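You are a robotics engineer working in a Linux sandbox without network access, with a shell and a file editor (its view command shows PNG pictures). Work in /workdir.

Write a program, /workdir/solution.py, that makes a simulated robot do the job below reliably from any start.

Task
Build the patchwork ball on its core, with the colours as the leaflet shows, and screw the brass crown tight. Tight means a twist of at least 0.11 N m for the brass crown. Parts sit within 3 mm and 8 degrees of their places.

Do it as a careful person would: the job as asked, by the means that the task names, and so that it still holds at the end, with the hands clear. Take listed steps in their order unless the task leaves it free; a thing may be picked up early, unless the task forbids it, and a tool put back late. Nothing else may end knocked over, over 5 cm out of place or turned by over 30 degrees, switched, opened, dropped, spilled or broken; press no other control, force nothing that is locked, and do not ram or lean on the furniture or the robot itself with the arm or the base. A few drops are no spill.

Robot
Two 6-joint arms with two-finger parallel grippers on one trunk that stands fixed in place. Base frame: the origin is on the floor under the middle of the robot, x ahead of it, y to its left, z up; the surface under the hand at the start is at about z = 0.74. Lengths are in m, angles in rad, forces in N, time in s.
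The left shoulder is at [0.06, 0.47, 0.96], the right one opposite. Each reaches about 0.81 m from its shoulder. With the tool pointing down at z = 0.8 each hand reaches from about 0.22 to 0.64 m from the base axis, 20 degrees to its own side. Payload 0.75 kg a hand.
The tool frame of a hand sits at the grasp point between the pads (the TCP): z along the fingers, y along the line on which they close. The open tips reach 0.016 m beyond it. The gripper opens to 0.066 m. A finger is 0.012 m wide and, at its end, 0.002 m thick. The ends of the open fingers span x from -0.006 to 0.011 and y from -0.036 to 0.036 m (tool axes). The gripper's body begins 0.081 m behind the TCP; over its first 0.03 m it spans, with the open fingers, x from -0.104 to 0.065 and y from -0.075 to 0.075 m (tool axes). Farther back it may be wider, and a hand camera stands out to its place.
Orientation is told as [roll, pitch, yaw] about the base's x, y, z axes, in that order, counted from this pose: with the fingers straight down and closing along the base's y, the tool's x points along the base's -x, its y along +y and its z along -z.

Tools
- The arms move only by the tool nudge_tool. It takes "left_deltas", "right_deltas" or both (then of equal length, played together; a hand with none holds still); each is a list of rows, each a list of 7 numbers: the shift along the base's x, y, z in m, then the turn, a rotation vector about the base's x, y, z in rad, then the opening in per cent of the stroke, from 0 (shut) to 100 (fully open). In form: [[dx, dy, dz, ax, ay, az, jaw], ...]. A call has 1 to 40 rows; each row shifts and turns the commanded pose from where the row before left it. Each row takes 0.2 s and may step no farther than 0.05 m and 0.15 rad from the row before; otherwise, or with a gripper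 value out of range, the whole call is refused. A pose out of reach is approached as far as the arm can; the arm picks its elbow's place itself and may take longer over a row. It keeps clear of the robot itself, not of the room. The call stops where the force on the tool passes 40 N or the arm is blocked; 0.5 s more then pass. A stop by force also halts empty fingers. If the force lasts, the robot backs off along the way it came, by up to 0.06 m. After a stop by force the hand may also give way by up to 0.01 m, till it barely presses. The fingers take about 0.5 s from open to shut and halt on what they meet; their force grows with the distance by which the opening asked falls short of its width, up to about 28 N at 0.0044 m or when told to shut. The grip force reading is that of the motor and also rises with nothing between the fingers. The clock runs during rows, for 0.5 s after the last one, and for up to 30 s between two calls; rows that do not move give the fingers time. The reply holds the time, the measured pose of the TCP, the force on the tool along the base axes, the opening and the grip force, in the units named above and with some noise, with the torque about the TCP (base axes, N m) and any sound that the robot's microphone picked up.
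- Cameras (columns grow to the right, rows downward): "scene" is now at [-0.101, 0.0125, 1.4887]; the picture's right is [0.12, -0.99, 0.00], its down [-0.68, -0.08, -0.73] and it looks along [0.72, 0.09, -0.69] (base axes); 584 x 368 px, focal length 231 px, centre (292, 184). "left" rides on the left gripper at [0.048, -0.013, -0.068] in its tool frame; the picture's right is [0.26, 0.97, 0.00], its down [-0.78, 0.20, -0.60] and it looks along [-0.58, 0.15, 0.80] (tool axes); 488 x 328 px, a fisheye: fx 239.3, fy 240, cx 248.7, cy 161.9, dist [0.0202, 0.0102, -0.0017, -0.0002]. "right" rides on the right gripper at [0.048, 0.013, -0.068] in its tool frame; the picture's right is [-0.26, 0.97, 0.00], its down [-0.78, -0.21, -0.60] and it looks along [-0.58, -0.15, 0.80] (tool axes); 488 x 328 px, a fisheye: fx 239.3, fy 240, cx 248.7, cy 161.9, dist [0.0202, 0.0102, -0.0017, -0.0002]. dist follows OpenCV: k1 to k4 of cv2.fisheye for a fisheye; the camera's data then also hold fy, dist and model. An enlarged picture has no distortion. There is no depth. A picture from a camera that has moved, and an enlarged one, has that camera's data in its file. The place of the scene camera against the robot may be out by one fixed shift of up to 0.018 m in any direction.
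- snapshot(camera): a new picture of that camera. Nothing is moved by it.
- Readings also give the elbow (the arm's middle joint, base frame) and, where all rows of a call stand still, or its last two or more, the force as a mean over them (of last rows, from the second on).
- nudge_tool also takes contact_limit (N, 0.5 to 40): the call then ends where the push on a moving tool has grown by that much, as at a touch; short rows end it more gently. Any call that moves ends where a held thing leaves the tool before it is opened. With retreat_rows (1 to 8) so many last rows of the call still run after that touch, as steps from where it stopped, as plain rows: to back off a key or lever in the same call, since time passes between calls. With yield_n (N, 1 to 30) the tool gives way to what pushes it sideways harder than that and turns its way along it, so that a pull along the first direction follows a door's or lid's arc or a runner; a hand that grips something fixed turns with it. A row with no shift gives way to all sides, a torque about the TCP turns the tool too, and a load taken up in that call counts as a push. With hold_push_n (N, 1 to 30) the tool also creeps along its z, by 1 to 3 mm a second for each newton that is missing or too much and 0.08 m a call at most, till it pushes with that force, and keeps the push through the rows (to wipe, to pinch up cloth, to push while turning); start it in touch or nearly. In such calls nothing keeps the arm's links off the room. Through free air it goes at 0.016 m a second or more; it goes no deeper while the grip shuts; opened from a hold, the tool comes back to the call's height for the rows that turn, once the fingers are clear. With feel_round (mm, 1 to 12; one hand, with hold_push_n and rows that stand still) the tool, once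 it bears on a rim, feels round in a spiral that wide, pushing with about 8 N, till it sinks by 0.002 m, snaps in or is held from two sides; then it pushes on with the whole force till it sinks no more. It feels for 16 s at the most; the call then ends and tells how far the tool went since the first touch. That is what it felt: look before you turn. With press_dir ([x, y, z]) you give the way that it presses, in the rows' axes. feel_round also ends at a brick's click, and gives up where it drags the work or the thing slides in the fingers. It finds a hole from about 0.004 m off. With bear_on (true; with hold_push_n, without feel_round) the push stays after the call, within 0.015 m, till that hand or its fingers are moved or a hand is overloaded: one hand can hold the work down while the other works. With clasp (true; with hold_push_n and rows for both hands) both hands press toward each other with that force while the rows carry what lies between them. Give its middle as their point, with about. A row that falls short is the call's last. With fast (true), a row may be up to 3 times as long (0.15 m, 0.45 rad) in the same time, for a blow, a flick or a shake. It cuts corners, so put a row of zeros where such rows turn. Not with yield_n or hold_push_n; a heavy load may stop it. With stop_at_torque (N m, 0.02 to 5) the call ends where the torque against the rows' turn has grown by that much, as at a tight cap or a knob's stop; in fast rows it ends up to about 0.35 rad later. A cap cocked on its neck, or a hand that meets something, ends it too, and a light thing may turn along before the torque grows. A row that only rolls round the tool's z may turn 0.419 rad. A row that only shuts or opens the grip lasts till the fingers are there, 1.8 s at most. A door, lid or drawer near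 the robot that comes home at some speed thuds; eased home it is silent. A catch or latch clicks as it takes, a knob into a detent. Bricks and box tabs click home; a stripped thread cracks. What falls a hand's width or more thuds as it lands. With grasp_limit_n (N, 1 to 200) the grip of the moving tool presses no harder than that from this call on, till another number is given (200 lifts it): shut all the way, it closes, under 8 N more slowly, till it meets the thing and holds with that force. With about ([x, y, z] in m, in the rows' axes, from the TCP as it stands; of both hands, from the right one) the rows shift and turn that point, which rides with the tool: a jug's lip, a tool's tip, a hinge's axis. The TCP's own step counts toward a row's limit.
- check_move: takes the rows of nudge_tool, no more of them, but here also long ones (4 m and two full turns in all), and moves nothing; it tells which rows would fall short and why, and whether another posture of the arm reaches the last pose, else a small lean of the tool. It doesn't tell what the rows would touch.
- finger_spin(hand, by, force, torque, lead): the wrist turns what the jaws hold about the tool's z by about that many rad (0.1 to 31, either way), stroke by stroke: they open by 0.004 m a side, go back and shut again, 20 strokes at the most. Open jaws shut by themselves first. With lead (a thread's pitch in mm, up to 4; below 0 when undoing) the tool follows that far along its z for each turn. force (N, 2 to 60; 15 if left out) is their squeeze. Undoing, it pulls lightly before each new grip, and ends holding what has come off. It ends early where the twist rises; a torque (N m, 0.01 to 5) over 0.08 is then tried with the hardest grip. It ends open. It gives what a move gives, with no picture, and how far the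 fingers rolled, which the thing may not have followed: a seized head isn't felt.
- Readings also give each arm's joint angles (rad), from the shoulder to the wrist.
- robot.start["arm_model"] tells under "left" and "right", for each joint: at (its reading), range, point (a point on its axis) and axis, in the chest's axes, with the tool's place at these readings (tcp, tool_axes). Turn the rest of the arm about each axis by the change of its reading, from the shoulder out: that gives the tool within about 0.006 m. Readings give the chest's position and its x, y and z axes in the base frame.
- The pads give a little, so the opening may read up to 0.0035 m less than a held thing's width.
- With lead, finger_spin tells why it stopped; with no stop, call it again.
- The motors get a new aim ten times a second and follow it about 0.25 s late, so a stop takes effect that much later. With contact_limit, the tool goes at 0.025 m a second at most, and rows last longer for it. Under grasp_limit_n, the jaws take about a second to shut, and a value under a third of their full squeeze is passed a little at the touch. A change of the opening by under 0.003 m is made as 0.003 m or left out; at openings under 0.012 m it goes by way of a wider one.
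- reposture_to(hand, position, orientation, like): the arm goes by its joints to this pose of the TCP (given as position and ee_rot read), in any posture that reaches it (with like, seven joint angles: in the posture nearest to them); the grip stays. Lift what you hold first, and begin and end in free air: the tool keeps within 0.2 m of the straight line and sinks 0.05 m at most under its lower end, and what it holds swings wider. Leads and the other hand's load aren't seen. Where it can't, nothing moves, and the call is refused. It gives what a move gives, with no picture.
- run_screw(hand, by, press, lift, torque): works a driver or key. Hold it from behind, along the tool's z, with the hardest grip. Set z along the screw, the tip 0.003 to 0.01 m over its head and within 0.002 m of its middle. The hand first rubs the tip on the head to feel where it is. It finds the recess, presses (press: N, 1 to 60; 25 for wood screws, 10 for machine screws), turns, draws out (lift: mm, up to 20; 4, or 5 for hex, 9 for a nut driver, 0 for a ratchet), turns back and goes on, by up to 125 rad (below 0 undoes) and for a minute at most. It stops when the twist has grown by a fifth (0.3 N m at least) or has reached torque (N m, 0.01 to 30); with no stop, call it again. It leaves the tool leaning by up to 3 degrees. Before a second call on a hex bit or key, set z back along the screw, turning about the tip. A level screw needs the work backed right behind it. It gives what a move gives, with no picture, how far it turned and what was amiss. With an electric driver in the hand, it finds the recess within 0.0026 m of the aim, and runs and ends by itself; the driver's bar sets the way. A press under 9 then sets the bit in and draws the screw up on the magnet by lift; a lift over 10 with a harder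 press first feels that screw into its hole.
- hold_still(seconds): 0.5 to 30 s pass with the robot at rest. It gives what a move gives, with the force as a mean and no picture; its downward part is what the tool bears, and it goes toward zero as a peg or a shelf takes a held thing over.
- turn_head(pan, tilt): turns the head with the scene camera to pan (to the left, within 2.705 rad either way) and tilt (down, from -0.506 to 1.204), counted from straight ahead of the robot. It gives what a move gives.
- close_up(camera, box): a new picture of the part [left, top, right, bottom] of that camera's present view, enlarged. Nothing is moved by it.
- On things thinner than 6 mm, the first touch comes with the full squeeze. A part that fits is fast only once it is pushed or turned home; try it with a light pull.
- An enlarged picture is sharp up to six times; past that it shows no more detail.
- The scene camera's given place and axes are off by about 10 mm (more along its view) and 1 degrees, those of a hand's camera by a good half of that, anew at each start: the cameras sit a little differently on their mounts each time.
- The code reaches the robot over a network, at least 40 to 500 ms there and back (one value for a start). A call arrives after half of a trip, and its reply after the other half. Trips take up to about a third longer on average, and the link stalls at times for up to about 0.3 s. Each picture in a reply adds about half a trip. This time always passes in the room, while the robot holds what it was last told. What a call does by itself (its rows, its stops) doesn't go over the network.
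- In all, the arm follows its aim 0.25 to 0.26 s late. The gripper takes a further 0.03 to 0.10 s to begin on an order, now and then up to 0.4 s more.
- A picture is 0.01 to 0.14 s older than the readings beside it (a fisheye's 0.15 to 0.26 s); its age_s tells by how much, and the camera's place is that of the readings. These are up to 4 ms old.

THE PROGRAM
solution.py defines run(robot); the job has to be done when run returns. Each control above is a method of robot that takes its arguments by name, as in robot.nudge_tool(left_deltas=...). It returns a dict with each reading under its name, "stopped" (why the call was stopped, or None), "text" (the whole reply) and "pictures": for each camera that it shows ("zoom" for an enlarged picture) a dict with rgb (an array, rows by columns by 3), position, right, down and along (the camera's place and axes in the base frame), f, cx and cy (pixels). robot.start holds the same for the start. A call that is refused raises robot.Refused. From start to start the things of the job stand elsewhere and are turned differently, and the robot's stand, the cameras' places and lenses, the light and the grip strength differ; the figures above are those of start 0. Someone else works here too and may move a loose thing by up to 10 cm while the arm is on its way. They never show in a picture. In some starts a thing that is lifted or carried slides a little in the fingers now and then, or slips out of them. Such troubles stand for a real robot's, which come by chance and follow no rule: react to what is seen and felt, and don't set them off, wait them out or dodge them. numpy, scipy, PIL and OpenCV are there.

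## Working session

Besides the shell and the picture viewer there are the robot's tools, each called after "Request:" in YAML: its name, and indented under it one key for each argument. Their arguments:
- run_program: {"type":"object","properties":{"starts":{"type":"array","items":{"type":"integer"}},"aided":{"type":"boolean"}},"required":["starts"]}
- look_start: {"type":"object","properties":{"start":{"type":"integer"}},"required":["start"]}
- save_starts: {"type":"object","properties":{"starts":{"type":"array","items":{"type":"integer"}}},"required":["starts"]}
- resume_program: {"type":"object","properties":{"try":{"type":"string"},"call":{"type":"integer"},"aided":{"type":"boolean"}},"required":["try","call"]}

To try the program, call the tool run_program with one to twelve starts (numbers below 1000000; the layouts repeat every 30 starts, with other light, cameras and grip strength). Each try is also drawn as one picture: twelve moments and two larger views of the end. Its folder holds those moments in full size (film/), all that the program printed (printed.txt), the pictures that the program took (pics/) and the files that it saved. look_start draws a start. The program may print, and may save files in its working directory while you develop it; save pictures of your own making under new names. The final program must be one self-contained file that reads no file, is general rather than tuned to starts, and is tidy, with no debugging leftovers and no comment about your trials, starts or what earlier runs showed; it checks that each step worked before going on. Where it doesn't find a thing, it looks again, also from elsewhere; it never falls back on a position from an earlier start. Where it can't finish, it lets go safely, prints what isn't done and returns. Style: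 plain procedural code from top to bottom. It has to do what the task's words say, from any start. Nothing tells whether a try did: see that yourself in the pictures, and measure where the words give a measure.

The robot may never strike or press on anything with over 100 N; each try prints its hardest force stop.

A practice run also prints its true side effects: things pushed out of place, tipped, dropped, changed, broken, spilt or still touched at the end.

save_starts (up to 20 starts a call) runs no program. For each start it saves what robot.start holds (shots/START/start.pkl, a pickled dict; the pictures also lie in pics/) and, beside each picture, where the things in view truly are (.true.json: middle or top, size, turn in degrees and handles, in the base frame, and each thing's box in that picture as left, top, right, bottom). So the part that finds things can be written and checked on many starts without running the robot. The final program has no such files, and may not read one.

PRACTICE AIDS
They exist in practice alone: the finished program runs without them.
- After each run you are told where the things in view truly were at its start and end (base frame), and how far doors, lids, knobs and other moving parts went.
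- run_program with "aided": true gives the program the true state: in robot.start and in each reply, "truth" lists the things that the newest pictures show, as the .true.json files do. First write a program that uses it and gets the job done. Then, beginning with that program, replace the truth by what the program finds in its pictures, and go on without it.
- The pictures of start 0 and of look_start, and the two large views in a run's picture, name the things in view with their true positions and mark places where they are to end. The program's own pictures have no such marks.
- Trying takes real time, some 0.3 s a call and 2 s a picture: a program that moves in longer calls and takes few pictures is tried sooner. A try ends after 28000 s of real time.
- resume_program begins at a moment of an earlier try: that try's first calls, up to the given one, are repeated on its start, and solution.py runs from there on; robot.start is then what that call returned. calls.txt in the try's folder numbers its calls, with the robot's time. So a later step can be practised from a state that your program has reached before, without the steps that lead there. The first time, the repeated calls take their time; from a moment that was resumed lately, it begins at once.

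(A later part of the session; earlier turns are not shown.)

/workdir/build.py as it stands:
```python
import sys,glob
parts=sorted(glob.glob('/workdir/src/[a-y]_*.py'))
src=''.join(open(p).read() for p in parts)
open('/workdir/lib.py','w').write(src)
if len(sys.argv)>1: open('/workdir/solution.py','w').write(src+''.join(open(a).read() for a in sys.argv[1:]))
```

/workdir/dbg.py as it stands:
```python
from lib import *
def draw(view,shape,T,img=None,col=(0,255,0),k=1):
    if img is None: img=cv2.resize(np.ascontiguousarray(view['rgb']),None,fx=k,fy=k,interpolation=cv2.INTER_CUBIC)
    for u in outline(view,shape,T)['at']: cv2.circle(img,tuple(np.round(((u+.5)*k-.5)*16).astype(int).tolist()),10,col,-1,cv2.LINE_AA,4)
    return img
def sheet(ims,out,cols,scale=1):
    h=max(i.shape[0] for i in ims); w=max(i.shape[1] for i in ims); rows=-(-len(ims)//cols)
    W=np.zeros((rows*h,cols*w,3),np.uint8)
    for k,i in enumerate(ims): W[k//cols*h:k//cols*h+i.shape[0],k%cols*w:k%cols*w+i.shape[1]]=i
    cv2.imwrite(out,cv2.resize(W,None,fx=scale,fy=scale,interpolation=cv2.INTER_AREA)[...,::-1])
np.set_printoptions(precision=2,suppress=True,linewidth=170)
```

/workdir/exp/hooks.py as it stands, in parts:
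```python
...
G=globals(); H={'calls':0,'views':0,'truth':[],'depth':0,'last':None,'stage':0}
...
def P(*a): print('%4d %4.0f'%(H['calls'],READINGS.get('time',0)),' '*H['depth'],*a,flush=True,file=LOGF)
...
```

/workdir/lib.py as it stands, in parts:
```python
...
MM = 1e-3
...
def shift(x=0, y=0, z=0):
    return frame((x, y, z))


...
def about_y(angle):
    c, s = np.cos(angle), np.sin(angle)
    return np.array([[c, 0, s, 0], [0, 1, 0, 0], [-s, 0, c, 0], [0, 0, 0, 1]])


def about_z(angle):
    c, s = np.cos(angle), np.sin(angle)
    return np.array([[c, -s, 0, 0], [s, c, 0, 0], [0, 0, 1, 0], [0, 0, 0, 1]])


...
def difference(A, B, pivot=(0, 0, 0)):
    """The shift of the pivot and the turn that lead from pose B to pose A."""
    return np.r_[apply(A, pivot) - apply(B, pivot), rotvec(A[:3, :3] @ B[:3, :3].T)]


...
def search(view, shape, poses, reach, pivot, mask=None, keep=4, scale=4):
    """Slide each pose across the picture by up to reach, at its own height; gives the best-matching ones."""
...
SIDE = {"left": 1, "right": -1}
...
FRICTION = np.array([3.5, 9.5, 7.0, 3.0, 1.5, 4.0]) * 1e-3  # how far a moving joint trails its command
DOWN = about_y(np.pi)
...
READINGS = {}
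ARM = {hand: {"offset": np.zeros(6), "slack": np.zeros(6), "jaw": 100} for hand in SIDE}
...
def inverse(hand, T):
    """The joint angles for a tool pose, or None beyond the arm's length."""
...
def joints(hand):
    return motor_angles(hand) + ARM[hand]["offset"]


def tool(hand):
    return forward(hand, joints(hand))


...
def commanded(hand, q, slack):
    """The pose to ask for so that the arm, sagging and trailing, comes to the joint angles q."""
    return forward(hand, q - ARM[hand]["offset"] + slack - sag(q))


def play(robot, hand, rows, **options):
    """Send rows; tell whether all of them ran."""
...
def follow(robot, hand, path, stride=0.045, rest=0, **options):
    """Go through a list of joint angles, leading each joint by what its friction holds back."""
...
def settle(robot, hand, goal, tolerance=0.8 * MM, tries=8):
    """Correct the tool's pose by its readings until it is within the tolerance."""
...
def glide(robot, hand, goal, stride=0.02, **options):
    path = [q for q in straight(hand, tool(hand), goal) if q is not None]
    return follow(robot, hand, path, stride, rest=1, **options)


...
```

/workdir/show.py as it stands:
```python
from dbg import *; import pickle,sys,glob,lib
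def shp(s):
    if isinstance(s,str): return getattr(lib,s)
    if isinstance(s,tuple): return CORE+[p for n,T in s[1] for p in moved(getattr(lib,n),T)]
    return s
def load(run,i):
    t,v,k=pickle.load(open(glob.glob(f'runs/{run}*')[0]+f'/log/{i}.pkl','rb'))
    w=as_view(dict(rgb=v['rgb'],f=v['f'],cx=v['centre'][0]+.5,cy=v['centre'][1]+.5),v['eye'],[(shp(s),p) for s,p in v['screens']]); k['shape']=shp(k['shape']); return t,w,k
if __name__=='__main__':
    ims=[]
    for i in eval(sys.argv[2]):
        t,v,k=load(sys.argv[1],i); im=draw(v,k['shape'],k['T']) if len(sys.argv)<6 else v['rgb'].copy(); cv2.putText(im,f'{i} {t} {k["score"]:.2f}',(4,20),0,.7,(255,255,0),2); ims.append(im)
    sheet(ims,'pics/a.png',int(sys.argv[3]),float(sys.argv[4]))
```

```bash
cd /workdir && f(){ grep -v "any_way_up" | cut -c1-190; }; sed -n '/fit_part red/,/INSPECT/p' runs/034_start11/log.txt | tail -19 | f; echo; grep -A24 -m1 "fit_part red" runs/034_start8/log.txt | f;  grep "calib" runs/034_start8/log.txt | f
```

```text
 141  318   stirred -0.9,0.1|13(0) -1.0,2.1|12(-1) 0.3,0.8|9(-1) 0.8,0.0|6(-2) -0.5,0.4|3(-4) -0.4,0.9|-0(-4)
 142  318   #35 look_in_hand n1 0.69 [ 0. -0. -0.] [-0.1  0.  -0. ]
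 145  328   stirred -0.5,0.9|36(-4) 0.1,-0.5|28(1) 0.2,-0.8|16(2) 0.4,-0.5|6(4)
 145  328  threaded (0, 54)
 148  330  #36 INSPECT [-0.1  0.5  2.6 -0.7  0.4  9.9] | TRUE red b r 34 az 5 z 57 yaw 10 tilt 180
 148  330  ===== fit_part red
 148  330  TAKE red left at [476.8 227.7 776.1] lean 16 cost 0.1 q [-0.6  0.6  1.7  0.3  0.7  2. ]
 150  337   #37 look_at n3 0.74 [-1.4  0.7  1.6] [-0.1  0.2 -2.3]
 152  341   settle [-0.7  1.  -1.3] 0 [-0.7  1.  -1.3] 0.7
 153  343  grip True w 45.6/46.4
 155  345  #38 look_in_hand n1 0.69 [ 0.9  1.1 -0. ] [-0.2  0.5 -0.7]
 155  345  THREAD
 157  348   #39 check_core n1 0.73 [ 0.3 -0.2  0.2] [-0.  -0.   0.3]
 159  351   #40 look_in_hand n1 0.68 [ 0.  -0.1 -0.2] [ 0.3 -0.1 -0.1]
 163  362   stirred -0.8,-0.4|13(2) 1.3,-0.4|7(2) 0.7,1.3|4(0) 0.5,0.3|1(2)
 164  362   #41 look_in_hand n1 0.69 [ 0.   0.  -0.1] [-0.1  0.   0.1]
 170  382   stirred 0.5,0.2|82(2) 0.4,-0.2|70(3) 0.3,0.0|57(4) 0.2,1.2|42(3) -0.1,0.9|27(2) 0.1,0.1|15(4) 0.1,-0.1|1(4)
 170  382  threaded (180, 5)
 173  386  #42 INSPECT [ 0.5  0.6  2.4  0.2 -1.1 -0.1] | TRUE red b r 33 az 1 z 57 yaw 1 tilt 178

 104  269  ===== fit_part red
 104  269  TAKE red left at [376.  337.  774.8] lean 16 cost 0.1 q [-0.6  0.3  2.2  0.4  0.7  1.1]
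 106  274   #28 look_at n3 0.67 [-2.7 -1.   2.1] [ 0.1 -0.   1.3]
 109  280   settle [-0.1  0.2 -2. ] 1 [ 0.6 -0.1  0.2] 0.2
 110  282  grip True w 45.6/46.4
 112  285  #29 look_in_hand n1 0.64 [ 1.1 -0.6 -0.5] [-1.3  0.7  1.2]
 112  285  THREAD
 114  289   #30 check_core n1 0.28 [  2.9 -17.6  -0.3] [-0. -0. -0.]
 114  289  threaded None
 114  289  SET DOWN
 116  294   settle [-0.2  0.3 -0.6] 0 [-0.2  0.3 -0.6] 0.1
 119  298   #31 look_at n3 0.32 [-16.8   4.   -0.4] [ -0.6   0.6 -12. ]
 119  298  TAKE red left at [404.2 452.9 776.9] lean 16 cost 0.1 q [-0.2  0.3  2.3  0.5  0.6  1.4]
 121  302   #37 look_at n3 0.67 [-1.1  0.9  1. ] [0.9 0.  0. ]
 125  309   settle [ 0.8 -0.6 -2.1] 2 [ 0.1 -0.7 -0.5] 0.2
 126  311  grip True w 45.6/46.4
 128  314  #38 look_in_hand n1 0.65 [ 0.5 -1.  -0.1] [-0.4 -0.5  1.1]
 128  314  THREAD
 130  319   #39 check_core n1 0.26 [-7.2 -6.3  0.1] [0.  0.  0.1]
 130  319  threaded None
  21   57  calib left True [ 0.   0.1 -0.4 -2.5  0.9 -4.5] [525.3 115.1   2.6] [0.532, 0.125, 0.81]
  32   87  calib right True [-0.8 -0.9  1.1  1.9  0.8  3.2] [529.4 123.4   3. ] [0.532, 0.125, 0.81]
  97  247  calib right False [-0.8 -0.9  1.1  1.9  0.8  3.2] [285.5   0.3   3.4] [0.35, -0.046, 0.81]
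 104  269  calib left False [ 0.9 -0.2  0.2 -2.6  0.7 -3.9] [285.5   0.3   3.4] [0.35, -0.046, 0.81]
```

```bash
cd /workdir && f(){ grep -v "any_way_up\|settle" | cut -c1-190; }; sed -n '/PULL/,/calib right False/p' runs/034_start8/log.txt | tail -16 | f; echo; sed -n '/fit_part red/,/INSPECT/p' runs/034_start11/log.txt | grep -A12 -m1 TAKE | f | head -8;  echo; sed -n '/fit_part red/,/INSPECT/p' runs/034_start2/log.txt | grep -A13 -m1 TAKE | f; echo; tail -22 runs/034_start3/log.txt | f; echo; sed -n '/CHECKPOINT 4/,$p' runs/034_start12/log.txt | f
```

```text
  78  200   #19 look_at n3 0.71 [-0.5  0.   0.8] [ 0.1  0.  -0.3]
  78  200  pulled [404.1  72.4]
  78  200  PULL to [288.   0.]
  78  200   TAKE core left at [404.1  72.3 790.8] lean 25 cost 0.0 q [-0.7  0.6  1.6 -0.5  0.6 -2. ]
  80  203    #20 look_at n3 0.72 [-0.3  0.3 -0. ] [-0.1 -0.1  0.1]
  84  211   grip True w 44.6/45.5
  86  212   ~~ moved ball core stand [0.406, 0.075, 0.81] [0.289, 0.003, 0.81] 64.0 0 hand 0.14
  90  223   #21 look_at n3 0.70 [0.2 0.8 0.9] [-0.1  0.1 -0.3]
  90  223  pulled [285.5   0.3]
  92  230  ~~ moved ball core stand [0.289, 0.002, 0.81] [0.345, -0.042, 0.81] 67.0 0 hand 0.58
  93  234  ~~ moved ball core stand [0.345, -0.042, 0.81] [0.35, -0.046, 0.81] 68.0 0 hand 0.15
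  93  234  #22 sight_core n9 0.29 [  7.1 -38.4  -6.4] [-0.8 -0.7 -2.4]
  95  239  #23 sight_core n9 0.27 [ 16.5 -37.   -2.8] [-0.5  2.   0.6]
  97  247  #24 sight_core n9 0.29 [ 42.9 -16.2 -14.2] [ 2.3 -1.7 11.9]
  97  247  calib right False [-0.8 -0.9  1.1  1.9  0.8  3.2] [285.5   0.3   3.4] [0.35, -0.046, 0.81]

 123  279  TAKE red left at [369.9 172.  776. ] lean 15 cost 0.1 q [-0.9  0.4  1.9  0.4  0.7  1.7]
 125  283   #31 look_at n3 0.73 [-0.3 -0.7  1.7] [ 0.3 -0.5 -1.1]
 129  288  grip True w 45.6/46.4
 131  291  #32 look_in_hand n1 0.70 [ 0.5 -0.4  0. ] [-0.4  0.7  0.2]
 131  291  THREAD
 133  297   #33 check_core n1 0.75 [-0.3  0.1 -0.2] [-0.   0.1 -0.1]
 135  300   #34 look_in_hand n1 0.68 [-0.1 -0.1  0. ] [ 0.4 -0.1  0.1]
 141  318   stirred -0.9,0.1|13(0) -1.0,2.1|12(-1) 0.3,0.8|9(-1) 0.8,0.0|6(-2) -0.5,0.4|3(-4) -0.4,0.9|-0(-4)

 104  263  TAKE red left at [400.9 189.1 776.2] lean 16 cost 0.1 q [-0.8  0.5  1.9  0.4  0.7  1.7]
 106  267   #32 look_at n3 0.64 [ 2.4 -4.3  1.6] [ 0.4 -0.3  1.6]
 109  273  grip True w 45.4/46.4
 111  276  #33 look_in_hand n1 0.62 [0.2 0.4 0.1] [ 0.5  0.5 -0.1]
 111  276  THREAD
 113  284   #34 check_core n1 0.68 [-0.2  0.5  0.1] [-0.  -0.  -0.2]
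 115  288   #35 look_in_hand n1 0.63 [ 0.2 -0.1 -0.2] [ 0.3 -0.   0.2]
 120  304   stirred -0.6,-0.8|14(4) 1.0,1.1|8(3) 0.9,0.2|6(2) 1.0,0.2|3(2) 1.4,0.4|-1(2)
 121  304   #36 look_in_hand n1 0.63 [ 0.5 -0.   0.2] [-0.1  1.7  0.1]
 128  327   stirred 0.6,0.2|80(-0) 1.0,-1.5|69(4) 0.8,-1.6|55(4) 0.8,-1.3|42(5) 0.1,-0.7|28(2) 0.2,-0.6|14(3) 0.2,-0.7|0(3)
 128  327  threaded (0, 4)
 131  330  #37 INSPECT [-0.  -0.8  0.9 -0.7  0.9  8.1] | TRUE red b r 33 az 2 z 57 yaw 8 tilt 179
 131  330  ===== fit_part red

 307  797   stirred -0.1,-1.8|18(3) -0.6,0.0|11(2) -3.0,-1.9|9(4) -1.9,-2.6|8(8) 0.3,0.3|4(3) 0.8,0.9|-0(2)
 308  797   #74 look_in_hand n1 0.65 [ 0.1 -0.  -0. ] [-0.3  0.3 -0.2]
 308  797   stirred 0.7,0.7|1(2)
 308  797  threaded (0, 34)
 311  801  #75 INSPECT [0.4 0.3 3.5 0.4 0.2 0.7] | TRUE blue  r 34 az 1 z 109 yaw 0 tilt 0
 311  801  CHECKPOINT 9
 311  801  ===== fit_part blue
 311  801  TAKE blue right at [674.8 -62.4 757.2] lean 55 cost 2.5 q [ 0.5  1.2  0.8  1.1  0.4 -1.3]
 314  813   #76 look_at n3 0.70 [-1.8 -2.7  0.9] [-0.  -0.1 -0.6]
 322  828  grip False w 66.0/45.2
 322  828  TAKE blue right at [673.  -65.1 758.1] lean 50 cost 2.5 q [ 0.5  1.2  0.8  0.8  0.4 -1. ]
 324  830   #77 look_at n3 0.30 [14.7 14.3 -0.2] [ 0.2  0.2 -4.1]
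 324  830  grip False w 61.0/45.2
 324  830  WITHDRAW None
 325  836  FINAL c(off)z21 c(off)z21 b(off)z21 r(off)z21 r(off)z21 b+1 c+1 r+0 b+1 c+2 r+0 b+0 ([354.0, 63.0, -0.0], -21.0, 0, 'core', [0.306, 0.005], -91.0) cpu 53
 325  836  END

 184  403  CHECKPOINT 4
 184  403  ===== fit_part blue
 184  403  TAKE blue left at [469.9 108.  776.2] lean 1 cost 0.1 q [-0.7  0.8  1.2  0.   1.1  2.3]
 186  408   #46 look_at n3 0.69 [-2.4  1.1  0.2] [-1.  -0.4  2.3]
 192  418  grip True w 42.1/46.4
 194  420  #47 look_in_hand n1 0.36 [ 1.4 -0.7 -1.2] [-2.6 -1.8  3.5]
 194  420  #48 look_in_hand n22 0.38 [ 3.7 -6.7 -4.5] [  2.6 -11.1   7.4]
 194  420  THREAD
 196  427   #49 check_core n1 0.71 [-0.2  0.6  1.9] [-0.2  0.1 -0.1]
 198  428   #50 look_in_hand n1 0.36 [ 1.6 -0.8 -1.3] [-2.3 -1.3  3.7]
 198  428   #51 look_in_hand n22 0.37 [ 3.8 -6.6 -4.5] [  2.  -10.6   7.8]
 198  428  threaded None
 198  428  SET DOWN
 203  440   #52 look_at n3 0.33 [-2.3 14.9 -0.4] [ -1.2   0.9 -16.1]
 203  440  WITHDRAW None
 204  446  FINAL b(off)z13 r(off)z21 b(off)z21 b(off)z21 c(off)z21 c(off)z21 r(off)z21 c(off)z33 c(off)z33 r+1 b+0 r-1 ([312.0, -229.0, -0.0], 89.0, 0, 'core', [0.306, 0.008], 11.0) cpu 43
 204  446  END
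```

```bash
cd /workdir && tail -12 runs/034_start3/log.txt | grep -v any_way | head -7 | cut -c1-150; grep -B3 -A4 PRESS runs/034_start6/log.txt | cut -c1-170; grep -h "TAKE\|grip " runs/034*/log.txt | grep -v core | paste - - | grep -v "cost 0\.[0-5].*True" | sed 's/  */ /g' | cut -c1-150; grep -A3 "TAKE blue left at .469" runs/034_start12/log.txt | cut -c1-150; python3 show.py 034_start12 "[46,47,52]" 3 0.8; python3 - <<'E'
import pickle
m=pickle.load(open('/workdir/shots/0/start.pkl','rb'))['arm_model']['right']
print([ (j['range']) for j in (m['joints'] if isinstance(m,dict) else m)])
E
```

```text
 322  828  grip False w 66.0/45.2
 322  828  TAKE blue right at [673.  -65.1 758.1] lean 50 cost 2.5 q [ 0.5  1.2  0.8  0.8  0.4 -1. ]
 324  830   #77 look_at n3 0.30 [14.7 14.3 -0.2] [ 0.2  0.2 -4.1]
 324  830  grip False w 61.0/45.2
 324  830  WITHDRAW None
 325  836  FINAL c(off)z21 c(off)z21 b(off)z21 r(off)z21 r(off)z21 b+1 c+1 r+0 b+1 c+2 r+0 b+0 ([354.0, 63.0, -0.0], -21.0, 0, 'core', [0.306, 0.005],
 325  836  END
 268  631   stirred -1.0,-0.1|39(1) -1.0,0.5|25(-0) -1.0,0.4|14(3) -0.6,0.2|1(5)
 268  631  threaded (-60, 49)
 271  634  #66 INSPECT [-1.3  0.6 46.4 -1.3  2.1  2.7] | TRUE cream r 33 az 2 z 99 yaw 4 tilt 178
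 271  634  PRESS
 276  650   stirred 2.1,0.3|55(0) 0.5,1.6|47(-1) 1.0,-0.9|44(1) -0.1,-0.6|38(2) 0.9,0.1|33(0)
 280  655  #67 INSPECT [-0.5  0.2  5.9 -0.9 -0.9  3. ] | TRUE cream r 33 az 0 z 57 yaw 4 tilt 179
 280  655  CHECKPOINT 7
 280  655  ===== fit_part ring
 61 137 grip True w 44.4/45.5	 67 149 TAKE red right at [ 468.6 -222.1 756.2] lean 1 cost 0.3 q [ 0.5 0.7 1.5 -0. 0.9 0.5]
 69 154 grip False w 61.6/45.7	 69 154 TAKE red right at [ 464.8 -221.8 758.5] lean 4 cost 0.3 q [ 0.5 0.7 1.5 0. 1. -2.7]
 75 166 grip True w 44.8/45.7	 88 194 grip True w 44.8/45.5
 103 227 grip True w 44.8/45.5	 123 279 TAKE red left at [369.9 172. 776. ] lean 15 cost 0.1 q [-0.9 0.4 1.9 0.4 0.7 1.7]
 129 288 grip True w 45.6/46.4	 148 330 TAKE red left at [476.8 227.7 776.1] lean 16 cost 0.1 q [-0.6 0.6 1.7 0.3 0.7 2. ]
 153 343 grip True w 45.6/46.4	 173 386 TAKE blue left at [458.8 150.9 775.3] lean 25 cost 0.1 q [-0.8 0.6 1.6 0.6 0.7 -1.5]
 180 403 grip True w 45.6/46.4	 37 88 TAKE blue right at [402.1 -17.5 755.5] lean 1 cost 0.3 q [ 0.9 1. 0.9 0. 1.2 -0.6]
 44 102 grip True w 45.1/45.7	 60 131 grip True w 44.4/45.5
 88 187 grip True w 44.6/45.5	 108 240 TAKE red left at [523.5 255.5 776.8] lean 17 cost 0.1 q [-0.5 0.6 1.6 0.3 0.7 2.3]
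 113 249 grip True w 45.5/46.4	 131 291 TAKE red left at [411.8 212.2 777.4] lean 17 cost 0.1 q [-0.6 0.4 2. -0.1 0.5 -2.7]
 137 300 grip True w 45.3/46.4	 160 355 TAKE blue left at [496.2 182.3 776.4] lean 16 cost 0.1 q [-0.7 0.6 1.5 0.3 0.8 2.2]
 166 367 grip True w 45.5/46.4	 184 403 TAKE blue left at [469.9 108. 776.2] lean 1 cost 0.1 q [-0.7 0.8 1.2 0. 1.1 2.3]
 192 418 grip True w 42.1/46.4	 37 100 TAKE cream right at [ 505.1 -151.2 757.5] lean 0 cost 0.3 q [0.6 1. 1.1 0. 1.1 2.2]
 46 120 grip True w 45.3/45.7	 59 146 grip True w 44.5/45.5
 71 173 grip True w 44.5/45.5	 84 206 grip True w 44.5/45.5
 59 153 grip True w 42.9/45.5	 71 178 grip True w 44.7/45.5
 311 801 TAKE blue right at [674.8 -62.4 757.2] lean 55 cost 2.5 q [ 0.5 1.2 0.8 1.1 0.4 -1.3]	 322 828 grip False w 66.0/45.2
 322 828 TAKE blue right at [673. -65.1 758.1] lean 50 cost 2.5 q [ 0.5 1.2 0.8 0.8 0.4 -1. ]	 324 830 grip False w 61.0/45.2
 61 140 grip True w 44.6/45.5	 72 162 grip True w 44.6/45.5
 86 190 grip True w 43.9/45.5	 105 234 TAKE red left at [543.2 236.1 778. ] lean 16 cost 0.1 q [-0.5 0.7 1.4 0.3 0.9 1.9]
 113 248 grip True w 45.8/46.4	 131 288 TAKE red left at [454.2 155.4 776.5] lean 16 cost 0.1 q [-0.8 0.6 1.5 0.3 0.9 1.6]
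 137 302 grip True w 45.8/46.4	 158 349 TAKE blue left at [545. 156.4 776.1] lean 26 cost 0.1 q [-0.7 0.8 1.2 0.5 1. -1.5]
 166 367 grip True w 45.3/46.4	 221 484 TAKE blue left at [545. 76.4 775.9] lean 12 cost 0.1 q [-0.7 1. 0.7 0.1 1.2 2.9]
 229 500 grip True w 45.5/46.4	 243 526 TAKE cream left at [451.9 75.8 779. ] lean 17 cost 0.1 q [-0.9 0.8 1.2 0.3 1.1 1.6]
 250 539 grip True w 45.5/46.4	 271 586 TAKE cream left at [449.3 236.3 779. ] lean 2 cost 0.1 q [-0.5 0.5 1.7 0. 0.9 2. ]
 277 597 grip True w 45.8/46.4	 296 638 TAKE ring right at [ 632.8 -252.3 768.1] lean 0 cost 0.0 q [ 0.4 1.1 0.8 -0. 1.3 -0.9]
 304 657 grip True w 31.7/33.2	 319 687 TAKE blue right at [ 346.7 -151.2 756.2] lean 14 cost 0.3 q [0.7 0.6 1.7 0.3 0.8 1.2]
 325 698 grip True w 44.9/45.7	 342 736 TAKE blue right at [ 618.6 -499.5 755.5] lean 21 cost 0.5 q [ 0.1 0.8 1.3 -0.4 0.8 -2. ]
 350 751 grip True w 43.9/43.3	 365 780 TAKE cream right at [ 387.1 -436.6 759.3] lean 15 cost 0.3 q [ 0.2 0.5 2. -0.1 0.9 -0.4]
 371 793 grip True w 44.6/45.7	 387 825 TAKE cream right at [ 461.5 -160.9 758.3] lean 1 cost 0.4 q [0.6 0.8 1.4 0. 1. 0.9]
 395 839 grip True w 43.7/44.7	 424 898 TAKE red right at [ 390.9 -338.3 756.4] lean 1 cost 0.5 q [ 0.4 0.4 2.1 -0. 0.6 2.4]
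 429 913 grip True w 42.6/43.3	 444 945 TAKE red right at [ 507.5 -328.3 757.1] lean 2 cost 0.5 q [ 0.3 0.7 1.5 -0. 0.9 -2.7]
 450 956 grip True w 42.8/43.3	 476 1006 TAKE crown right at [ 425.7 -637.3 753.1] lean 1 cost 0.0 q [-0.4 0.5 1.9 -0. 0.7 -2.3]
 478 1013 grip False w 42.6/27.0	 478 1013 TAKE crown right at [ 426.9 -638.2 753.3] lean 1 cost 0.0 q [-0.4 0.5 1.9 -0. 0.7 0.9]
 486 1029 grip True w 26.5/27.0	 514 1096 regrip 5.5 [288.6 0.6]
 524 1123 regrip 5.1 [284.4 -0.2]	 534 1158 regrip 4.1 [279. -4.1]
 544 1190 regrip 3.1 [275.1 -5.8]	 552 1214 regrip 2.6 [274.8 -4.7]
 561 1240 regrip 1.8 [274.9 -4.5]	 571 1272 regrip 1.2 [278. -7.1]
 581 1306 regrip 0.3 [277.3 -8.2]	 590 1326 regrip -0.1 [277.2 -10.4]
 71 163 grip True w 44.1/45.5	 83 191 grip True w 44.3/45.5
 97 222 grip True w 44.6/45.5	 117 277 TAKE red left at [461.2 409.2 777. ] lean 16 cost 0.1 q [-0.3 0.4 2. 0.4 0.7 1.6]
 122 287 grip True w 45.6/46.4	 140 329 TAKE red left at [411.6 299. 775.9] lean 17 cost 0.1 q [-0.6 0.4 2. 0.4 0.8 1.3]
 145 342 grip True w 45.6/46.4	 166 390 TAKE blue left at [527.1 264. 775.3] lean 16 cost 0.1 q [-0.5 0.6 1.6 0.2 0.7 2.6]
 172 403 grip True w 45.5/46.4	 192 453 TAKE blue left at [493. 337.5 775.3] lean 2 cost 0.1 q [-0.3 0.5 1.7 0. 0.9 1.9]
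 198 468 grip True w 45.5/46.4	 218 516 TAKE cream left at [439.5 226.8 778.2] lean 16 cost 0.1 q [-0.7 0.6 1.7 0.3 0.9 1.3]
 226 532 grip True w 45.5/46.4	 246 577 TAKE cream left at [373.3 373.7 776.5] lean 11 cost 0.1 q [-0.4 0.2 2.3 0.3 0.6 1.5]
 251 589 grip True w 45.5/46.4	 280 655 TAKE ring right at [ 637.9 -157. 768.4] lean 16 cost 0.0 q [ 0.5 1.1 0.7 -0.2 1.1 -2.5]
 286 672 grip True w 32.8/33.2	 293 688 TAKE ring right at [ 460.2 -451.3 745.6] lean 0 cost 0.0 q [ 0.1 0.5 2.1 0. 0.6 -1.3]
 300 702 grip True w 32.8/33.2	 313 726 TAKE blue left at [452.8 543.8 758. ] lean 15 cost 0.3 q [ 0.3 0.5 2.1 -0.4 0.4 -2. ]
 320 744 grip True w 45.0/45.7	 336 777 TAKE blue right at [572.2 -38.5 756. ] lean 34 cost 0.4 q [ 0.6 1.2 0.7 0.5 0.8 -1. ]
 339 787 grip False w 60.7/44.7	 339 787 TAKE blue right at [570.9 -39.8 758.4] lean 38 cost 0.5 q [ 0.5 1.2 0.7 0.7 0.9 -1.2]
 345 796 grip True w 36.1/43.3	 354 804 TAKE blue left at [590.8 -12.5 756. ] lean 41 cost 0.5 q [-0.7 1.2 0.8 0. 0.5 -0. ]
 362 824 grip True w 43.7/43.3	 377 853 TAKE cream right at [ 570.1 -363.8 758.4] lean 15 cost 0.3 q [ 0.3 0.7 1.5 -0.2 0.7 -2.3]
 384 872 grip True w 44.6/45.7	 413 938 TAKE cream left at [452. -25.2 758.5] lean 30 cost 0.3 q [-0.8 1. 1.1 -0.4 0.6 0.8]
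 419 955 grip True w 44.7/45.7	 470 1064 TAKE red right at [ 412.4 -280.5 759.1] lean 0 cost 0.5 q [ 0.5 0.5 1.9 0. 0.7 -2.1]
 476 1080 grip True w 42.4/43.3	 491 1110 TAKE red right at [ 522. -150.4 756.5] lean 1 cost 0.5 q [ 0.6 1. 0.9 -0. 1.2 1.7]
 499 1128 grip True w 42.9/43.3	 515 1159 TAKE crown left at [664.6 350.6 752.8] lean 14 cost 0.0 q [-0.2 1. 0.9 0.1 1. 2.4]
 523 1180 grip True w 26.5/27.0	 530 1196 TAKE crown left at [447.2 548. 753.6] lean 0 cost 0.0 q [ 0.2 0.5 1.9 -0. 0.7 1.5]
 535 1205 grip True w 26.5/27.0	 601 1354 TAKE crown left at [448.7 547.6 752.4] lean 0 cost 0.0 q [0.2 0.5 1.9 0. 0.7 1.5]
 607 1366 grip True w 26.5/27.0	 635 1440 regrip 5.9 [292.2 2.2]
 645 1468 regrip 5.4 [296.5 2. ]	 653 1493 regrip 4.7 [297.7 7.1]
 661 1522 regrip 3.7 [300.5 8.3]	 671 1550 regrip 2.8 [304. 9.]
 679 1580 regrip 2.1 [306.2 13.1]	 688 1608 regrip 1.0 [308.4 13.6]
 697 1638 regrip 0.2 [311.1 15.5]	 37 102 TAKE red left at [367.7 80.4 754.3] lean 2 cost 0.4 q [-0.9 0.8 1.4 0. 1. 1.4]
 42 114 grip True w 44.3/44.7	 50 134 TAKE red left at [326.9 -45.7 754.3] lean 1 cost 0.4 q [-1.1 1.1 0.8 0. 1.2 -2.6]
 57 152 grip True w 44.3/44.7	 72 187 grip True w 44.6/45.5
 84 211 grip True w 44.6/45.5	 104 269 TAKE red left at [376. 337. 774.8] lean 16 cost 0.1 q [-0.6 0.3 2.2 0.4 0.7 1.1]
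 110 282 grip True w 45.6/46.4	 119 298 TAKE red left at [404.2 452.9 776.9] lean 16 cost 0.1 q [-0.2 0.3 2.3 0.5 0.6 1.4]
 126 311 grip True w 45.6/46.4	 135 331 TAKE red left at [304.8 189.1 756.1] lean 26 cost 0.1 q [-1.1 0.5 1.9 0.6 0.9 -1.1]
 141 345 grip True w 45.6/46.4	 150 368 TAKE red left at [328.8 185.8 754.3] lean 20 cost 0.1 q [-0.7 0.4 2.2 -0.7 0.4 -0.3]
 156 379 grip True w 45.6/46.4	 165 397 TAKE red left at [326.9 186.6 755.7] lean 20 cost 0.1 q [-0.6 0.4 2.2 -0.7 0.5 0.2]
 171 407 grip True w 45.6/46.4	 180 428 TAKE red left at [327.4 186. 755.7] lean 20 cost 0.1 q [-0.6 0.4 2.2 -0.7 0.5 0.2]
 187 441 grip True w 45.6/46.4	 196 463 TAKE red left at [327.8 186.3 755.7] lean 20 cost 0.1 q [-0.6 0.4 2.2 -0.7 0.5 0.2]
 202 474 grip True w 45.6/46.4	 211 495 TAKE red left at [328.8 187.6 755.9] lean 20 cost 0.1 q [-0.6 0.4 2.2 -0.7 0.5 0.2]
 218 507 grip True w 45.6/46.4	 227 529 TAKE red left at [328.2 186.7 755.8] lean 20 cost 0.1 q [-0.6 0.4 2.2 -0.7 0.5 0.1]
 234 542 grip True w 45.6/46.4	 243 564 TAKE red left at [328.7 186.4 755.8] lean 20 cost 0.1 q [-0.6 0.4 2.2 -0.7 0.5 0.2]
 249 574 grip True w 45.6/46.4	 258 596 TAKE red left at [328. 186.5 755.9] lean 20 cost 0.1 q [-0.6 0.4 2.2 -0.7 0.5 0.1]
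 265 608 grip True w 45.6/46.4	 274 630 TAKE red left at [328.3 187.7 756.1] lean 20 cost 0.1 q [-0.6 0.4 2.2 -0.7 0.5 0.2]
 281 642 grip True w 45.6/46.4	 290 663 TAKE red left at [326.9 186.7 756.2] lean 20 cost 0.1 q [-0.6 0.4 2.2 -0.7 0.5 0.1]
 297 674 grip True w 45.6/46.4	 306 696 TAKE red left at [328.5 187. 755.8] lean 20 cost 0.1 q [-0.6 0.4 2.2 -0.7 0.5 0.2]
 312 707 grip True w 45.6/46.4	
 184  403  TAKE blue left at [469.9 108.  776.2] lean 1 cost 0.1 q [-0.7  0.8  1.2  0.   1.1  2.3]
 186  408   #46 look_at n3 0.69 [-2.4  1.1  0.2] [-1.  -0.4  2.3]
 191  416   settle [ 2.8 -0.1 -1.8] 3 [ 1.9 -2.7  2. ] 0.8
 192  418  grip True w 42.1/46.4Traceback (most recent call last):
  File "<stdin>", line 3, in <module>
KeyError: 'joints'
```

View /workdir/pics/a.png

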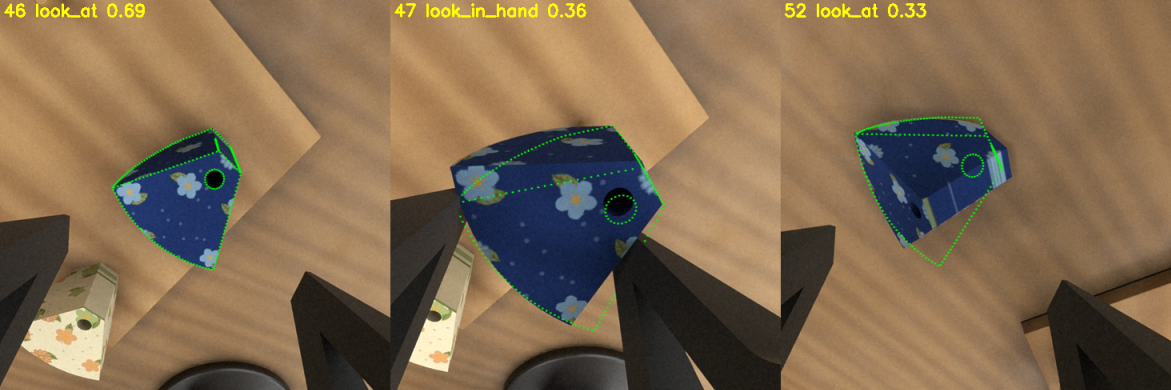

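```bash
cd /workdir && python3 - <<'E'
import glob,re,numpy as np
for d in sorted(glob.glob('runs/034*')):
    R=[]
    L=open(d+'/log.txt').read().splitlines()
    for l,n in zip(L,L[1:]):
        m=re.search(r'settle \[(.*?)\] (\d) \[(.*?)\] (.*)',l)
        if m and ' grip' in n: R.append([np.linalg.norm(np.array(m[1].split(),float)),int(m[2]),np.linalg.norm(np.array(m[3].split(),float))])
    if R: R=np.array(R); print(d,len(R),'init %.1f max %.1f'%(R[:,0].mean(),R[:,0].max()),'its %.1f'%R[:,1].mean(),'final',np.sort(R[:,2])[::-1][:5].round(1))
E
tail -14 runs/034_start3/log.txt | head -5 | cut -c1-150; grep "settle" runs/034_start3/log.txt | tail -1
cat > exp/x8.py <<'E'
def experiment(robot):
    rng=np.random.default_rng(0); D=[]; f=G['follow']
    def follow2(r,h,path,*a,**k):
        q,s=joints(h),ARM[h]['slack']; ok=f(r,h,path,*a,**k); D.append((h,q,path[-1],s,ARM[h]['slack'],joints(h),len(path))); return ok
    G['follow']=follow2
    for h in SIDE:
        for k in range(5):
            goal=shift(.3+.06*k,SIDE[h]*(.1+.06*k),.92)@about_y(-.1*k)@about_z(k-2)@DOWN
            follow(robot,h,[inverse(h,shift(z=.04)@goal)],rest=1); glide(robot,h,shift(z=.002)@goal,.012); settle(robot,h,goal,.2*MM,7)
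        follow(robot,h,[inverse(h,shift(.3,.5*SIDE[h],1.08)@DOWN)])
    pickle.dump(D,open('fric.pkl','wb'))
E
python3 build.py exp/hooks.py exp/x8.py
```

```text
runs/034_start11 8 init 2.5 max 3.6 its 1.6 final [6.5 1.8 1.8 1.6 1.1]
runs/034_start12 8 init 2.9 max 4.2 its 1.6 final [4.4 3.9 1.3 1.2 1.2]
runs/034_start2 7 init 2.5 max 3.7 its 1.1 final [3.2 1.5 1.5 1.1 0.9]
runs/034_start3 13 init 2.8 max 4.2 its 1.8 final [6.  4.9 3.8 2.  1.8]
runs/034_start4 18 init 3.9 max 9.4 its 1.9 final [4.8 3.2 3.  2.9 2.1]
runs/034_start6 23 init 2.4 max 3.8 its 1.1 final [4.2 3.3 1.8 1.8 1.7]
runs/034_start8 18 init 2.6 max 3.6 its 1.4 final [1.7 1.6 1.5 1.4 1.2]
 314  813   #76 look_at n3 0.70 [-1.8 -2.7  0.9] [-0.  -0.1 -0.6]
 319  823   settle [ 0.1  0.2 -2.3] 3 [1.7 1.1 5.6] 0.9
 322  828  grip False w 66.0/45.2
 322  828  TAKE blue right at [673.  -65.1 758.1] lean 50 cost 2.5 q [ 0.5  1.2  0.8  0.8  0.4 -1. ]
 324  830   #77 look_at n3 0.30 [14.7 14.3 -0.2] [ 0.2  0.2 -4.1]
 319  823   settle [ 0.1  0.2 -2.3] 3 [1.7 1.1 5.6] 0.9
```

Request:
run_program:
  starts: [12,4]
  aided: true

```text
start 12: the program ran to its end; ended at 140 s after 91 calls; force stops 0; side effects: none; picture: runs/035_start12/film.png
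truly, at the start (base frame, m): ball core stand middle [0.603, -0.051, 0.81], turned 14.0 degrees; red ball segment middle [0.417, 0.211, 0.773], turned 160.0 degrees; blue ball segment middle [0.475, 0.105, 0.773], turned 160.0 degrees; cream ball segment middle [0.444, 0.286, 0.773], turned 160.0 degrees; red ball segment middle [0.529, 0.256, 0.773], turned 160.0 degrees; blue ball segment middle [0.502, 0.18, 0.773], turned 160.0 degrees; cream ball segment middle [0.39, 0.136, 0.773], turned 160.0 degrees; blue ball segment middle [0.477, -0.266, 0.761], turned -58.0 degrees; cream ball segment middle [0.417, -0.407, 0.761], turned -74.0 degrees; red ball segment middle [0.448, -0.159, 0.761], turned 80.0 degrees; blue ball segment middle [0.404, -0.021, 0.761], turned -122.0 degrees; cream ball segment middle [0.763, -0.38, 0.761], turned 31.0 degrees; red ball segment middle [0.353, -0.26, 0.761], turned -160.0 degrees; gold braid ring middle [0.646, -0.325, 0.768], turned -91.0 degrees; brass crown middle [0.618, -0.221, 0.756], turned 89.0 degrees; segment peg board middle [0.473, 0.191, 0.757], turned -110.0 degrees
truly, at the end (base frame, m): ball core stand middle [0.603, -0.051, 0.81], turned 14.0 degrees; red ball segment middle [0.417, 0.211, 0.773], turned 160.0 degrees; blue ball segment middle [0.475, 0.105, 0.773], turned 160.0 degrees; cream ball segment middle [0.444, 0.286, 0.773], turned 160.0 degrees; red ball segment middle [0.529, 0.256, 0.773], turned 160.0 degrees; blue ball segment middle [0.502, 0.18, 0.773], turned 160.0 degrees; cream ball segment middle [0.39, 0.136, 0.773], turned 160.0 degrees; blue ball segment middle [0.477, -0.266, 0.761], turned -58.0 degrees; cream ball segment middle [0.417, -0.407, 0.761], turned -74.0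 degrees; red ball segment middle [0.448, -0.159, 0.761], turned 80.0 degrees; blue ball segment middle [0.404, -0.021, 0.761], turned -122.0 degrees; cream ball segment middle [0.763, -0.38, 0.761], turned 31.0 degrees; red ball segment middle [0.353, -0.26, 0.761], turned -160.0 degrees; gold braid ring middle [0.646, -0.325, 0.768], turned -91.0 degrees; brass crown middle [0.618, -0.221, 0.756], turned 89.0 degrees

start 4: the program ran to its end; ended at 146 s after 92 calls; force stops 0; side effects: none; picture: runs/035_start4/film.png
truly, at the start (base frame, m): ball core stand middle [0.609, -0.081, 0.81], turned 85.0 degrees; red ball segment middle [0.46, 0.154, 0.773], turned -180.0 degrees; blue ball segment middle [0.55, 0.074, 0.773], turned -180.0 degrees; cream ball segment middle [0.46, 0.234, 0.773], turned -180.0 degrees; red ball segment middle [0.55, 0.234, 0.773], turned -180.0 degrees; blue ball segment middle [0.55, 0.154, 0.773], turned -180.0 degrees; cream ball segment middle [0.46, 0.074, 0.773], turned -180.0 degrees; blue ball segment middle [0.352, -0.151, 0.761], turned -14.0 degrees; cream ball segment middle [0.467, -0.163, 0.761], turned -46.0 degrees; red ball segment middle [0.51, -0.329, 0.761], turned -158.0 degrees; blue ball segment middle [0.617, -0.497, 0.761], turned -17.0 degrees; cream ball segment middle [0.391, -0.437, 0.761], turned 4.0 degrees; red ball segment middle [0.394, -0.337, 0.761], turned -83.0 degrees; gold braid ring middle [0.636, -0.255, 0.768], turned -67.0 degrees; brass crown middle [0.433, -0.062, 0.756], turned 85.0 degrees; ring rest middle [0.636, -0.255, 0.752], turned -67.0 degrees
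truly, at the end (base frame, m): ball core stand middle [0.609, -0.081, 0.81], turned 85.0 degrees; red ball segment middle [0.46, 0.154, 0.773], turned -180.0 degrees; blue ball segment middle [0.55, 0.074, 0.773], turned -180.0 degrees; cream ball segment middle [0.46, 0.234, 0.773], turned -180.0 degrees; red ball segment middle [0.55, 0.234, 0.773], turned -180.0 degrees; blue ball segment middle [0.55, 0.154, 0.773], turned -180.0 degrees; cream ball segment middle [0.46, 0.074, 0.773], turned -180.0 degrees; blue ball segment middle [0.352, -0.151, 0.761], turned -14.0 degrees; cream ball segment middle [0.467, -0.163, 0.761], turned -46.0 degrees; red ball segment middle [0.51, -0.329, 0.761], turned -158.0 degrees; blue ball segment middle [0.617, -0.497, 0.761], turned -17.0 degrees; cream ball segment middle [0.391, -0.437, 0.761], turned 4.0 degrees; red ball segment middle [0.394, -0.337, 0.761], turned -83.0 degrees; gold braid ring middle [0.636, -0.255, 0.768], turned -67.0 degrees; brass crown middle [0.433, -0.062, 0.756], turned 85.0 degrees
```

```bash
cd /workdir && python3 - <<'E'
import pickle,numpy as np
np.set_printoptions(precision=1,suppress=True,linewidth=200)
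for s in (12,4):
    D=pickle.load(open(f'runs/035_start{s}/fric.pkl','rb'))
    for h in ('left','right'):
        out=[]
        for j in range(6):
            r=[((a[j]-g[j])*np.sign(g[j]-q[j])*1e3) for hh,q,g,s0,s1,a,n in D if hh==h and abs(g-q).max()<.03 and s0[j]*s1[j]<0]
            c=[((a[j]-g[j])*np.sign(g[j]-q[j])*1e3) for hh,q,g,s0,s1,a,n in D if hh==h and abs(g-q).max()<.03 and s0[j]*s1[j]>0 and abs(g-q)[j]>1e-3]
            out.append('j%d rev %.1f±%.1f(%d) same %.1f±%.1f'%(j,np.mean(r or [0]),np.std(r or [0]),len(r),np.mean(c or [0]),np.std(c or [0])))
        print(s,h,*out,sep=' | ')
D=pickle.load(open('runs/035_start12/fric.pkl','rb'))
for hh,q,g,s0,s1,a,n in D[18:36]:
    if abs(g-q).max()<.03: print('want',(g-q)[:5]*1e3,'lead',(s1-s0)[:5]*1e3,'got',(a-q)[:5]*1e3)
    else: print()
E
```

```text
12 | left | j0 rev -0.6±1.1(7) same -0.1±1.2 | j1 rev -0.9±1.3(5) same 0.5±1.3 | j2 rev 0.4±2.4(14) same 3.2±2.1 | j3 rev 2.6±4.0(17) same 6.3±4.0 | j4 rev 3.1±3.3(17) same 3.5±2.4 | j5 rev -1.3±3.5(14) same 2.9±3.1
12 | right | j0 rev -1.0±1.1(7) same 0.1±0.4 | j1 rev -1.3±1.0(8) same 1.2±2.2 | j2 rev 1.8±2.9(14) same 0.7±2.4 | j3 rev 4.5±3.7(19) same 0.5±1.8 | j4 rev 1.3±4.2(15) same 2.1±3.0 | j5 rev -0.2±2.4(14) same 4.0±3.5
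4 | left | j0 rev -0.7±1.6(12) same 1.1±2.1 | j1 rev -1.3±1.8(6) same 1.0±1.4 | j2 rev 1.3±2.9(10) same 1.2±1.7 | j3 rev 2.4±3.7(18) same 4.4±4.9 | j4 rev 2.6±1.9(10) same 1.4±3.0 | j5 rev 0.4±4.1(14) same 3.9±5.7
4 | right | j0 rev -1.5±1.4(10) same 1.7±1.4 | j1 rev -0.2±1.7(9) same 0.3±2.1 | j2 rev 3.6±4.3(17) same 2.4±3.7 | j3 rev 3.4±4.5(24) same 5.5±5.2 | j4 rev 5.4±6.3(17) same 3.0±4.2 | j5 rev 1.7±5.5(21) same 6.7±4.6


want [ 3.3  7.2  2.6 -4.  -3.7] lead [ 0.  0.  0. -6.  0.] got [ 5.4  6.3  4.  -9.8 -6.2]
want [-1.   2.2 -0.6  3.9  1.2] lead [0. 0. 0. 6. 3.] got [ 0.4  2.2  3.8 11.9  1.3]
want [-1.3  0.4 -3.6 -5.7  0.2] lead [ -7.   0. -14.  -6.   0.] got [  0.2   1.9  -2.  -10.6   1.5]
want [-1.4 -1.1 -2.   2.8 -1. ] lead [  0. -19.   0.   6.   0.] got [-1.5 -0.2 -8.9  7.2 -1.1]
want [-0.3 -1.   5.1 -2.9 -0.1] lead [ 0.  0. 14. -6.  0.] got [-1.1 -1.7  6.  -6.1  5.6]
want [ 0.6  0.4  0.3  2.  -4.6] lead [ 0.  0.  0.  6. -3.] got [-0.1  0.3  1.   2.7 -6.1]
want [ 0.7  0.2 -0.5 -0.2  0.3] lead [0. 0. 0. 0. 0.] got [-0.7 -1.1  1.8  1.8 -2.2]


want [ 0.6  7.6  5.9 -0.6 -7.8] lead [0. 0. 0. 0. 0.] got [ -0.3   9.4   8.4   5.5 -15.3]
want [ 0.9  0.  -0.9 -5.   4.5] lead [ 0.  0.  0. -6.  3.] got [  2.    0.5   0.9 -14.    6.7]
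want [-0.7 -0.4 -1.6  6.2 -0.9] lead [  0.   0. -14.   6.   0.] got [ 2.2  2.6 -5.   7.7  7.1]
want [-2.5 -2.4  2.4  0.1 -6.6] lead [ -7. -19.  14.   0.  -3.] got [-3.9  0.2  0.3  3.9 -8.2]
want [ 0.7 -2.6  2.2 -3.  -0.1] lead [ 0.  0.  0. -6.  0.] got [ -0.8  -5.    8.3   0.9 -10.2]
want [ 1.3  1.4 -4.4 -3.8  8.1] lead [  7.  19. -14.   0.   3.] got [ 0.8 -0.8 -0.8 -7.9  6.6]
want [ 0.7  2.  -3.8  2.6  2.8] lead [0. 0. 0. 6. 0.] got [ 1.7  1.  -5.9 -0.6  4.9]
```

```bash
cd /workdir && cat > fr.py <<'E'
import pickle,numpy as np
from scipy.optimize import least_squares
np.set_printoptions(precision=1,suppress=True,linewidth=200)
S=[]
for s in (12,4):
    D=pickle.load(open(f'runs/035_start{s}/fric.pkl','rb'))
    for i,(h,q,g,s0,s1,a,n) in enumerate(D):
        if abs(g-q).max()>.03: cur=[(g-q+s1-s0,a-q,g-q)]; S.append(cur)
        else: cur.append((g-q+s1-s0,a-q,g-q))
S=[np.array(c)*1e3 for c in S if len(c)>5]
for j in (1,2,3,4):
    print('joint',j)
    for c in S[1:14:4]: print(' dc',c[1:,0,j],' dq',c[1:,1,j],'first %.0f'%c[0,2,j])
def sim(p,c,j):
    F,k,k0=p; e=np.sign(c[0,2,j])*F*k0; out=[]
    for dc in c[1:,0,j]:
        e2=np.clip(e+dc,-F,F)*k; out.append(e+dc-e2); e=e2
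    return np.array(out)
for j in range(6):
    r=least_squares(lambda p:np.concatenate([sim(p,c,j)-c[1:,1,j] for c in S]),[6,.7,.7]); print(j,r.x.round(2).tolist(),'rms %.1f'%r.fun.std(),'naive %.1f'%np.concatenate([c[1:,2,j]-c[1:,1,j] for c in S]).std())
E
python3 fr.py
```

```text
joint 1
 dc [ 5.5  1.4  0.3 -0.7 -0.5  0.1 -0.8]  dq [ 5.1  1.4  1.2 -0.2 -0.8  1.1  0.1] first 30
 dc [-21.1  -2.6  -0.3  22.    2.3 -23.3  -0.8]  dq [ 0.6 -2.9 -4.2  0.9  8.3 -4.3 -1.6] first 35
 dc [  1.  -21.   -1.5  -0.5   0.8   0.7  20.6]  dq [ 3.7 -0.6 -1.3 -1.7  0.1 -1.1 -0. ] first 48
 dc [  6.3  -0.6 -21.5  -4.2  20.8   1.3   1.2]  dq [ 8.6  2.4  2.2 -7.6  0.7  0.   0.7] first 39
joint 2
 dc [  5.5 -16.7  -3.   15.1 -15.2  -1.4   0.9]  dq [10.2  0.3 -5.1  2.9  0.3 -2.8 -1.1] first 82
 dc [  7.    1.3  -0.9 -17.6  15.1   1.3  -0.4]  dq [ 7.2  2.7  3.4 -5.9 -0.2  2.1  1.2] first 75
 dc [  7.5   1.5   0.3  -0.1 -15.3  15.3 -17.3]  dq [ 7.5  1.5  0.5  1.5 -3.2  5.7 -3.1] first 65
 dc [  0.7   0.2   1.    0.9   0.2 -17.4  -0.7]  dq [ 0.7 -0.9  0.1  0.8  4.5 -3.4 -7.8] first 75
joint 3
 dc [-7.2  8.  -0.4 -0.  -0.8 -0.2 -0.4]  dq [-4.   2.9 -0.4  1.  -0.7  0.2 -1.3] first 1
 dc [-4.4  7.7 -7.7 -1.4  7.1 -0.4 -7.1]  dq [-3.9  4.2 -0.3 -3.1  1.8  0.9 -4.6] first 0
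 dc [ -1.2   0.7   9.3  -7.5  -0.3   7.  -11.5]  dq [ -2.4  -3.2   6.   -1.5  -1.7   8.1 -13.5] first -29
 dc [  4.6   2.3  -8.    9.3   4.1 -13.5   9.3]  dq [  2.9   5.4  -6.6  -1.   14.6 -13.5   9.2] first 3
joint 4
 dc [-5.1  6.9  0.8 -6.4  9.1 -5.4  4. ]  dq [-11.2   3.8   5.3 -11.9  10.7  -4.3   4.8] first -127
 dc [-6.7  4.6  1.  -4.2  0.7 -0.3  5.7]  dq [-10.4   0.7   2.8  -2.4   1.2  -3.7   8.9] first -113
 dc [-5.   0.5 -1.   5.2 -9.2  5.   5.4]  dq [ -6.9   1.9  -3.9  10.4 -10.2  -4.3   6.7] first -112
 dc [-3.3 -1.5 -2.4 -3.4  0.2  9.9 -0.3]  dq [-2.3  1.1  1.3 -4.4 -8.4  9.   4.5] first -113
0 [13.16, 0.79, 0.24] rms 1.5 naive 1.6
1 [10.87, 0.95, 1.03] rms 1.5 naive 1.6
2 [8.65, 0.75, 0.9] rms 3.1 naive 3.5
3 [7.13, 0.24, 0.11] rms 4.1 naive 4.9
4 [-1.27, -3.24, 1.9] rms 4.3 naive 4.9
5 [6.8, 0.61, 0.3] rms 4.7 naive 4.9
```

```bash
cd /workdir && cat > exp/x8.py <<'E'
def experiment(robot):
    h='left'
    def miss(goal): return difference(goal,tool(h))[:3]*1e3
    def raw(dqs,rest=1):
        q=joints(h); poses=[commanded(h,q+d,ARM[h]['slack']) for d in [0*q]+list(dqs)]
        play(robot,h,[difference(b,a).tolist()+[100] for a,b in zip(poses,poses[1:])]+[[0]*6+[100]]*rest)
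    for variant in 'WBCD':
        out=[]
        for k in range(2 if variant=='W' else 7):
            goal=shift(.3+.045*k,.1+.04*k,.92)@about_y(-.1*k)@about_z(.7*k-2)@DOWN
            follow(robot,h,[inverse(h,shift(z=.04)@goal)],rest=1); glide(robot,h,shift(.002*(-1)**k,.002*(-1)**(k//2),-.002*(k%3-1))@goal,.012)
            r=[norm(miss(goal))]; q0=joints(h)
            for i in range(5):
                q=joints(h); d=inverse(h,goal)-q
                if variant=='W': READINGS.update(robot.hold_still(seconds=.5*(1+i))); P('wait',(joints(h)-q0)*1e3)
                if variant=='B':
                    s=np.where(abs(d)>1.5e-3,.6*FRICTION*np.sign(d),ARM[h]['slack'] if i else .6*ARM[h]['slack']); old=ARM[h]['slack'] if i else .6*ARM[h]['slack']
                    raw([.7*d+s-old]*2,2); ARM[h]['slack']=s
                if variant=='C':
                    c=.8*d-(ARM[h]['slack'] if i==0 else 0); ARM[h]['slack']=0*q
                    raw([c+a*FRICTION for a in (1.4,1.4,-1.25,-1.25,1.1,1.1,-.9,-.9,.7,.7,0)],1)
                if variant=='D':
                    c=.8*d-(ARM[h]['slack'] if i==0 else 0); ARM[h]['slack']=0*q
                    raw([c+a*FRICTION for a in (1.6,-1.5,1.4,-1.3,1.1,-.9,.6,0)],1)
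                r.append(norm(miss(goal)))
            out.append(r)
        P(variant,'mean',np.mean(out,0),'max',np.max(out,0))
E
python3 build.py exp/hooks.py exp/x8.py
```

```text
(no output)
```

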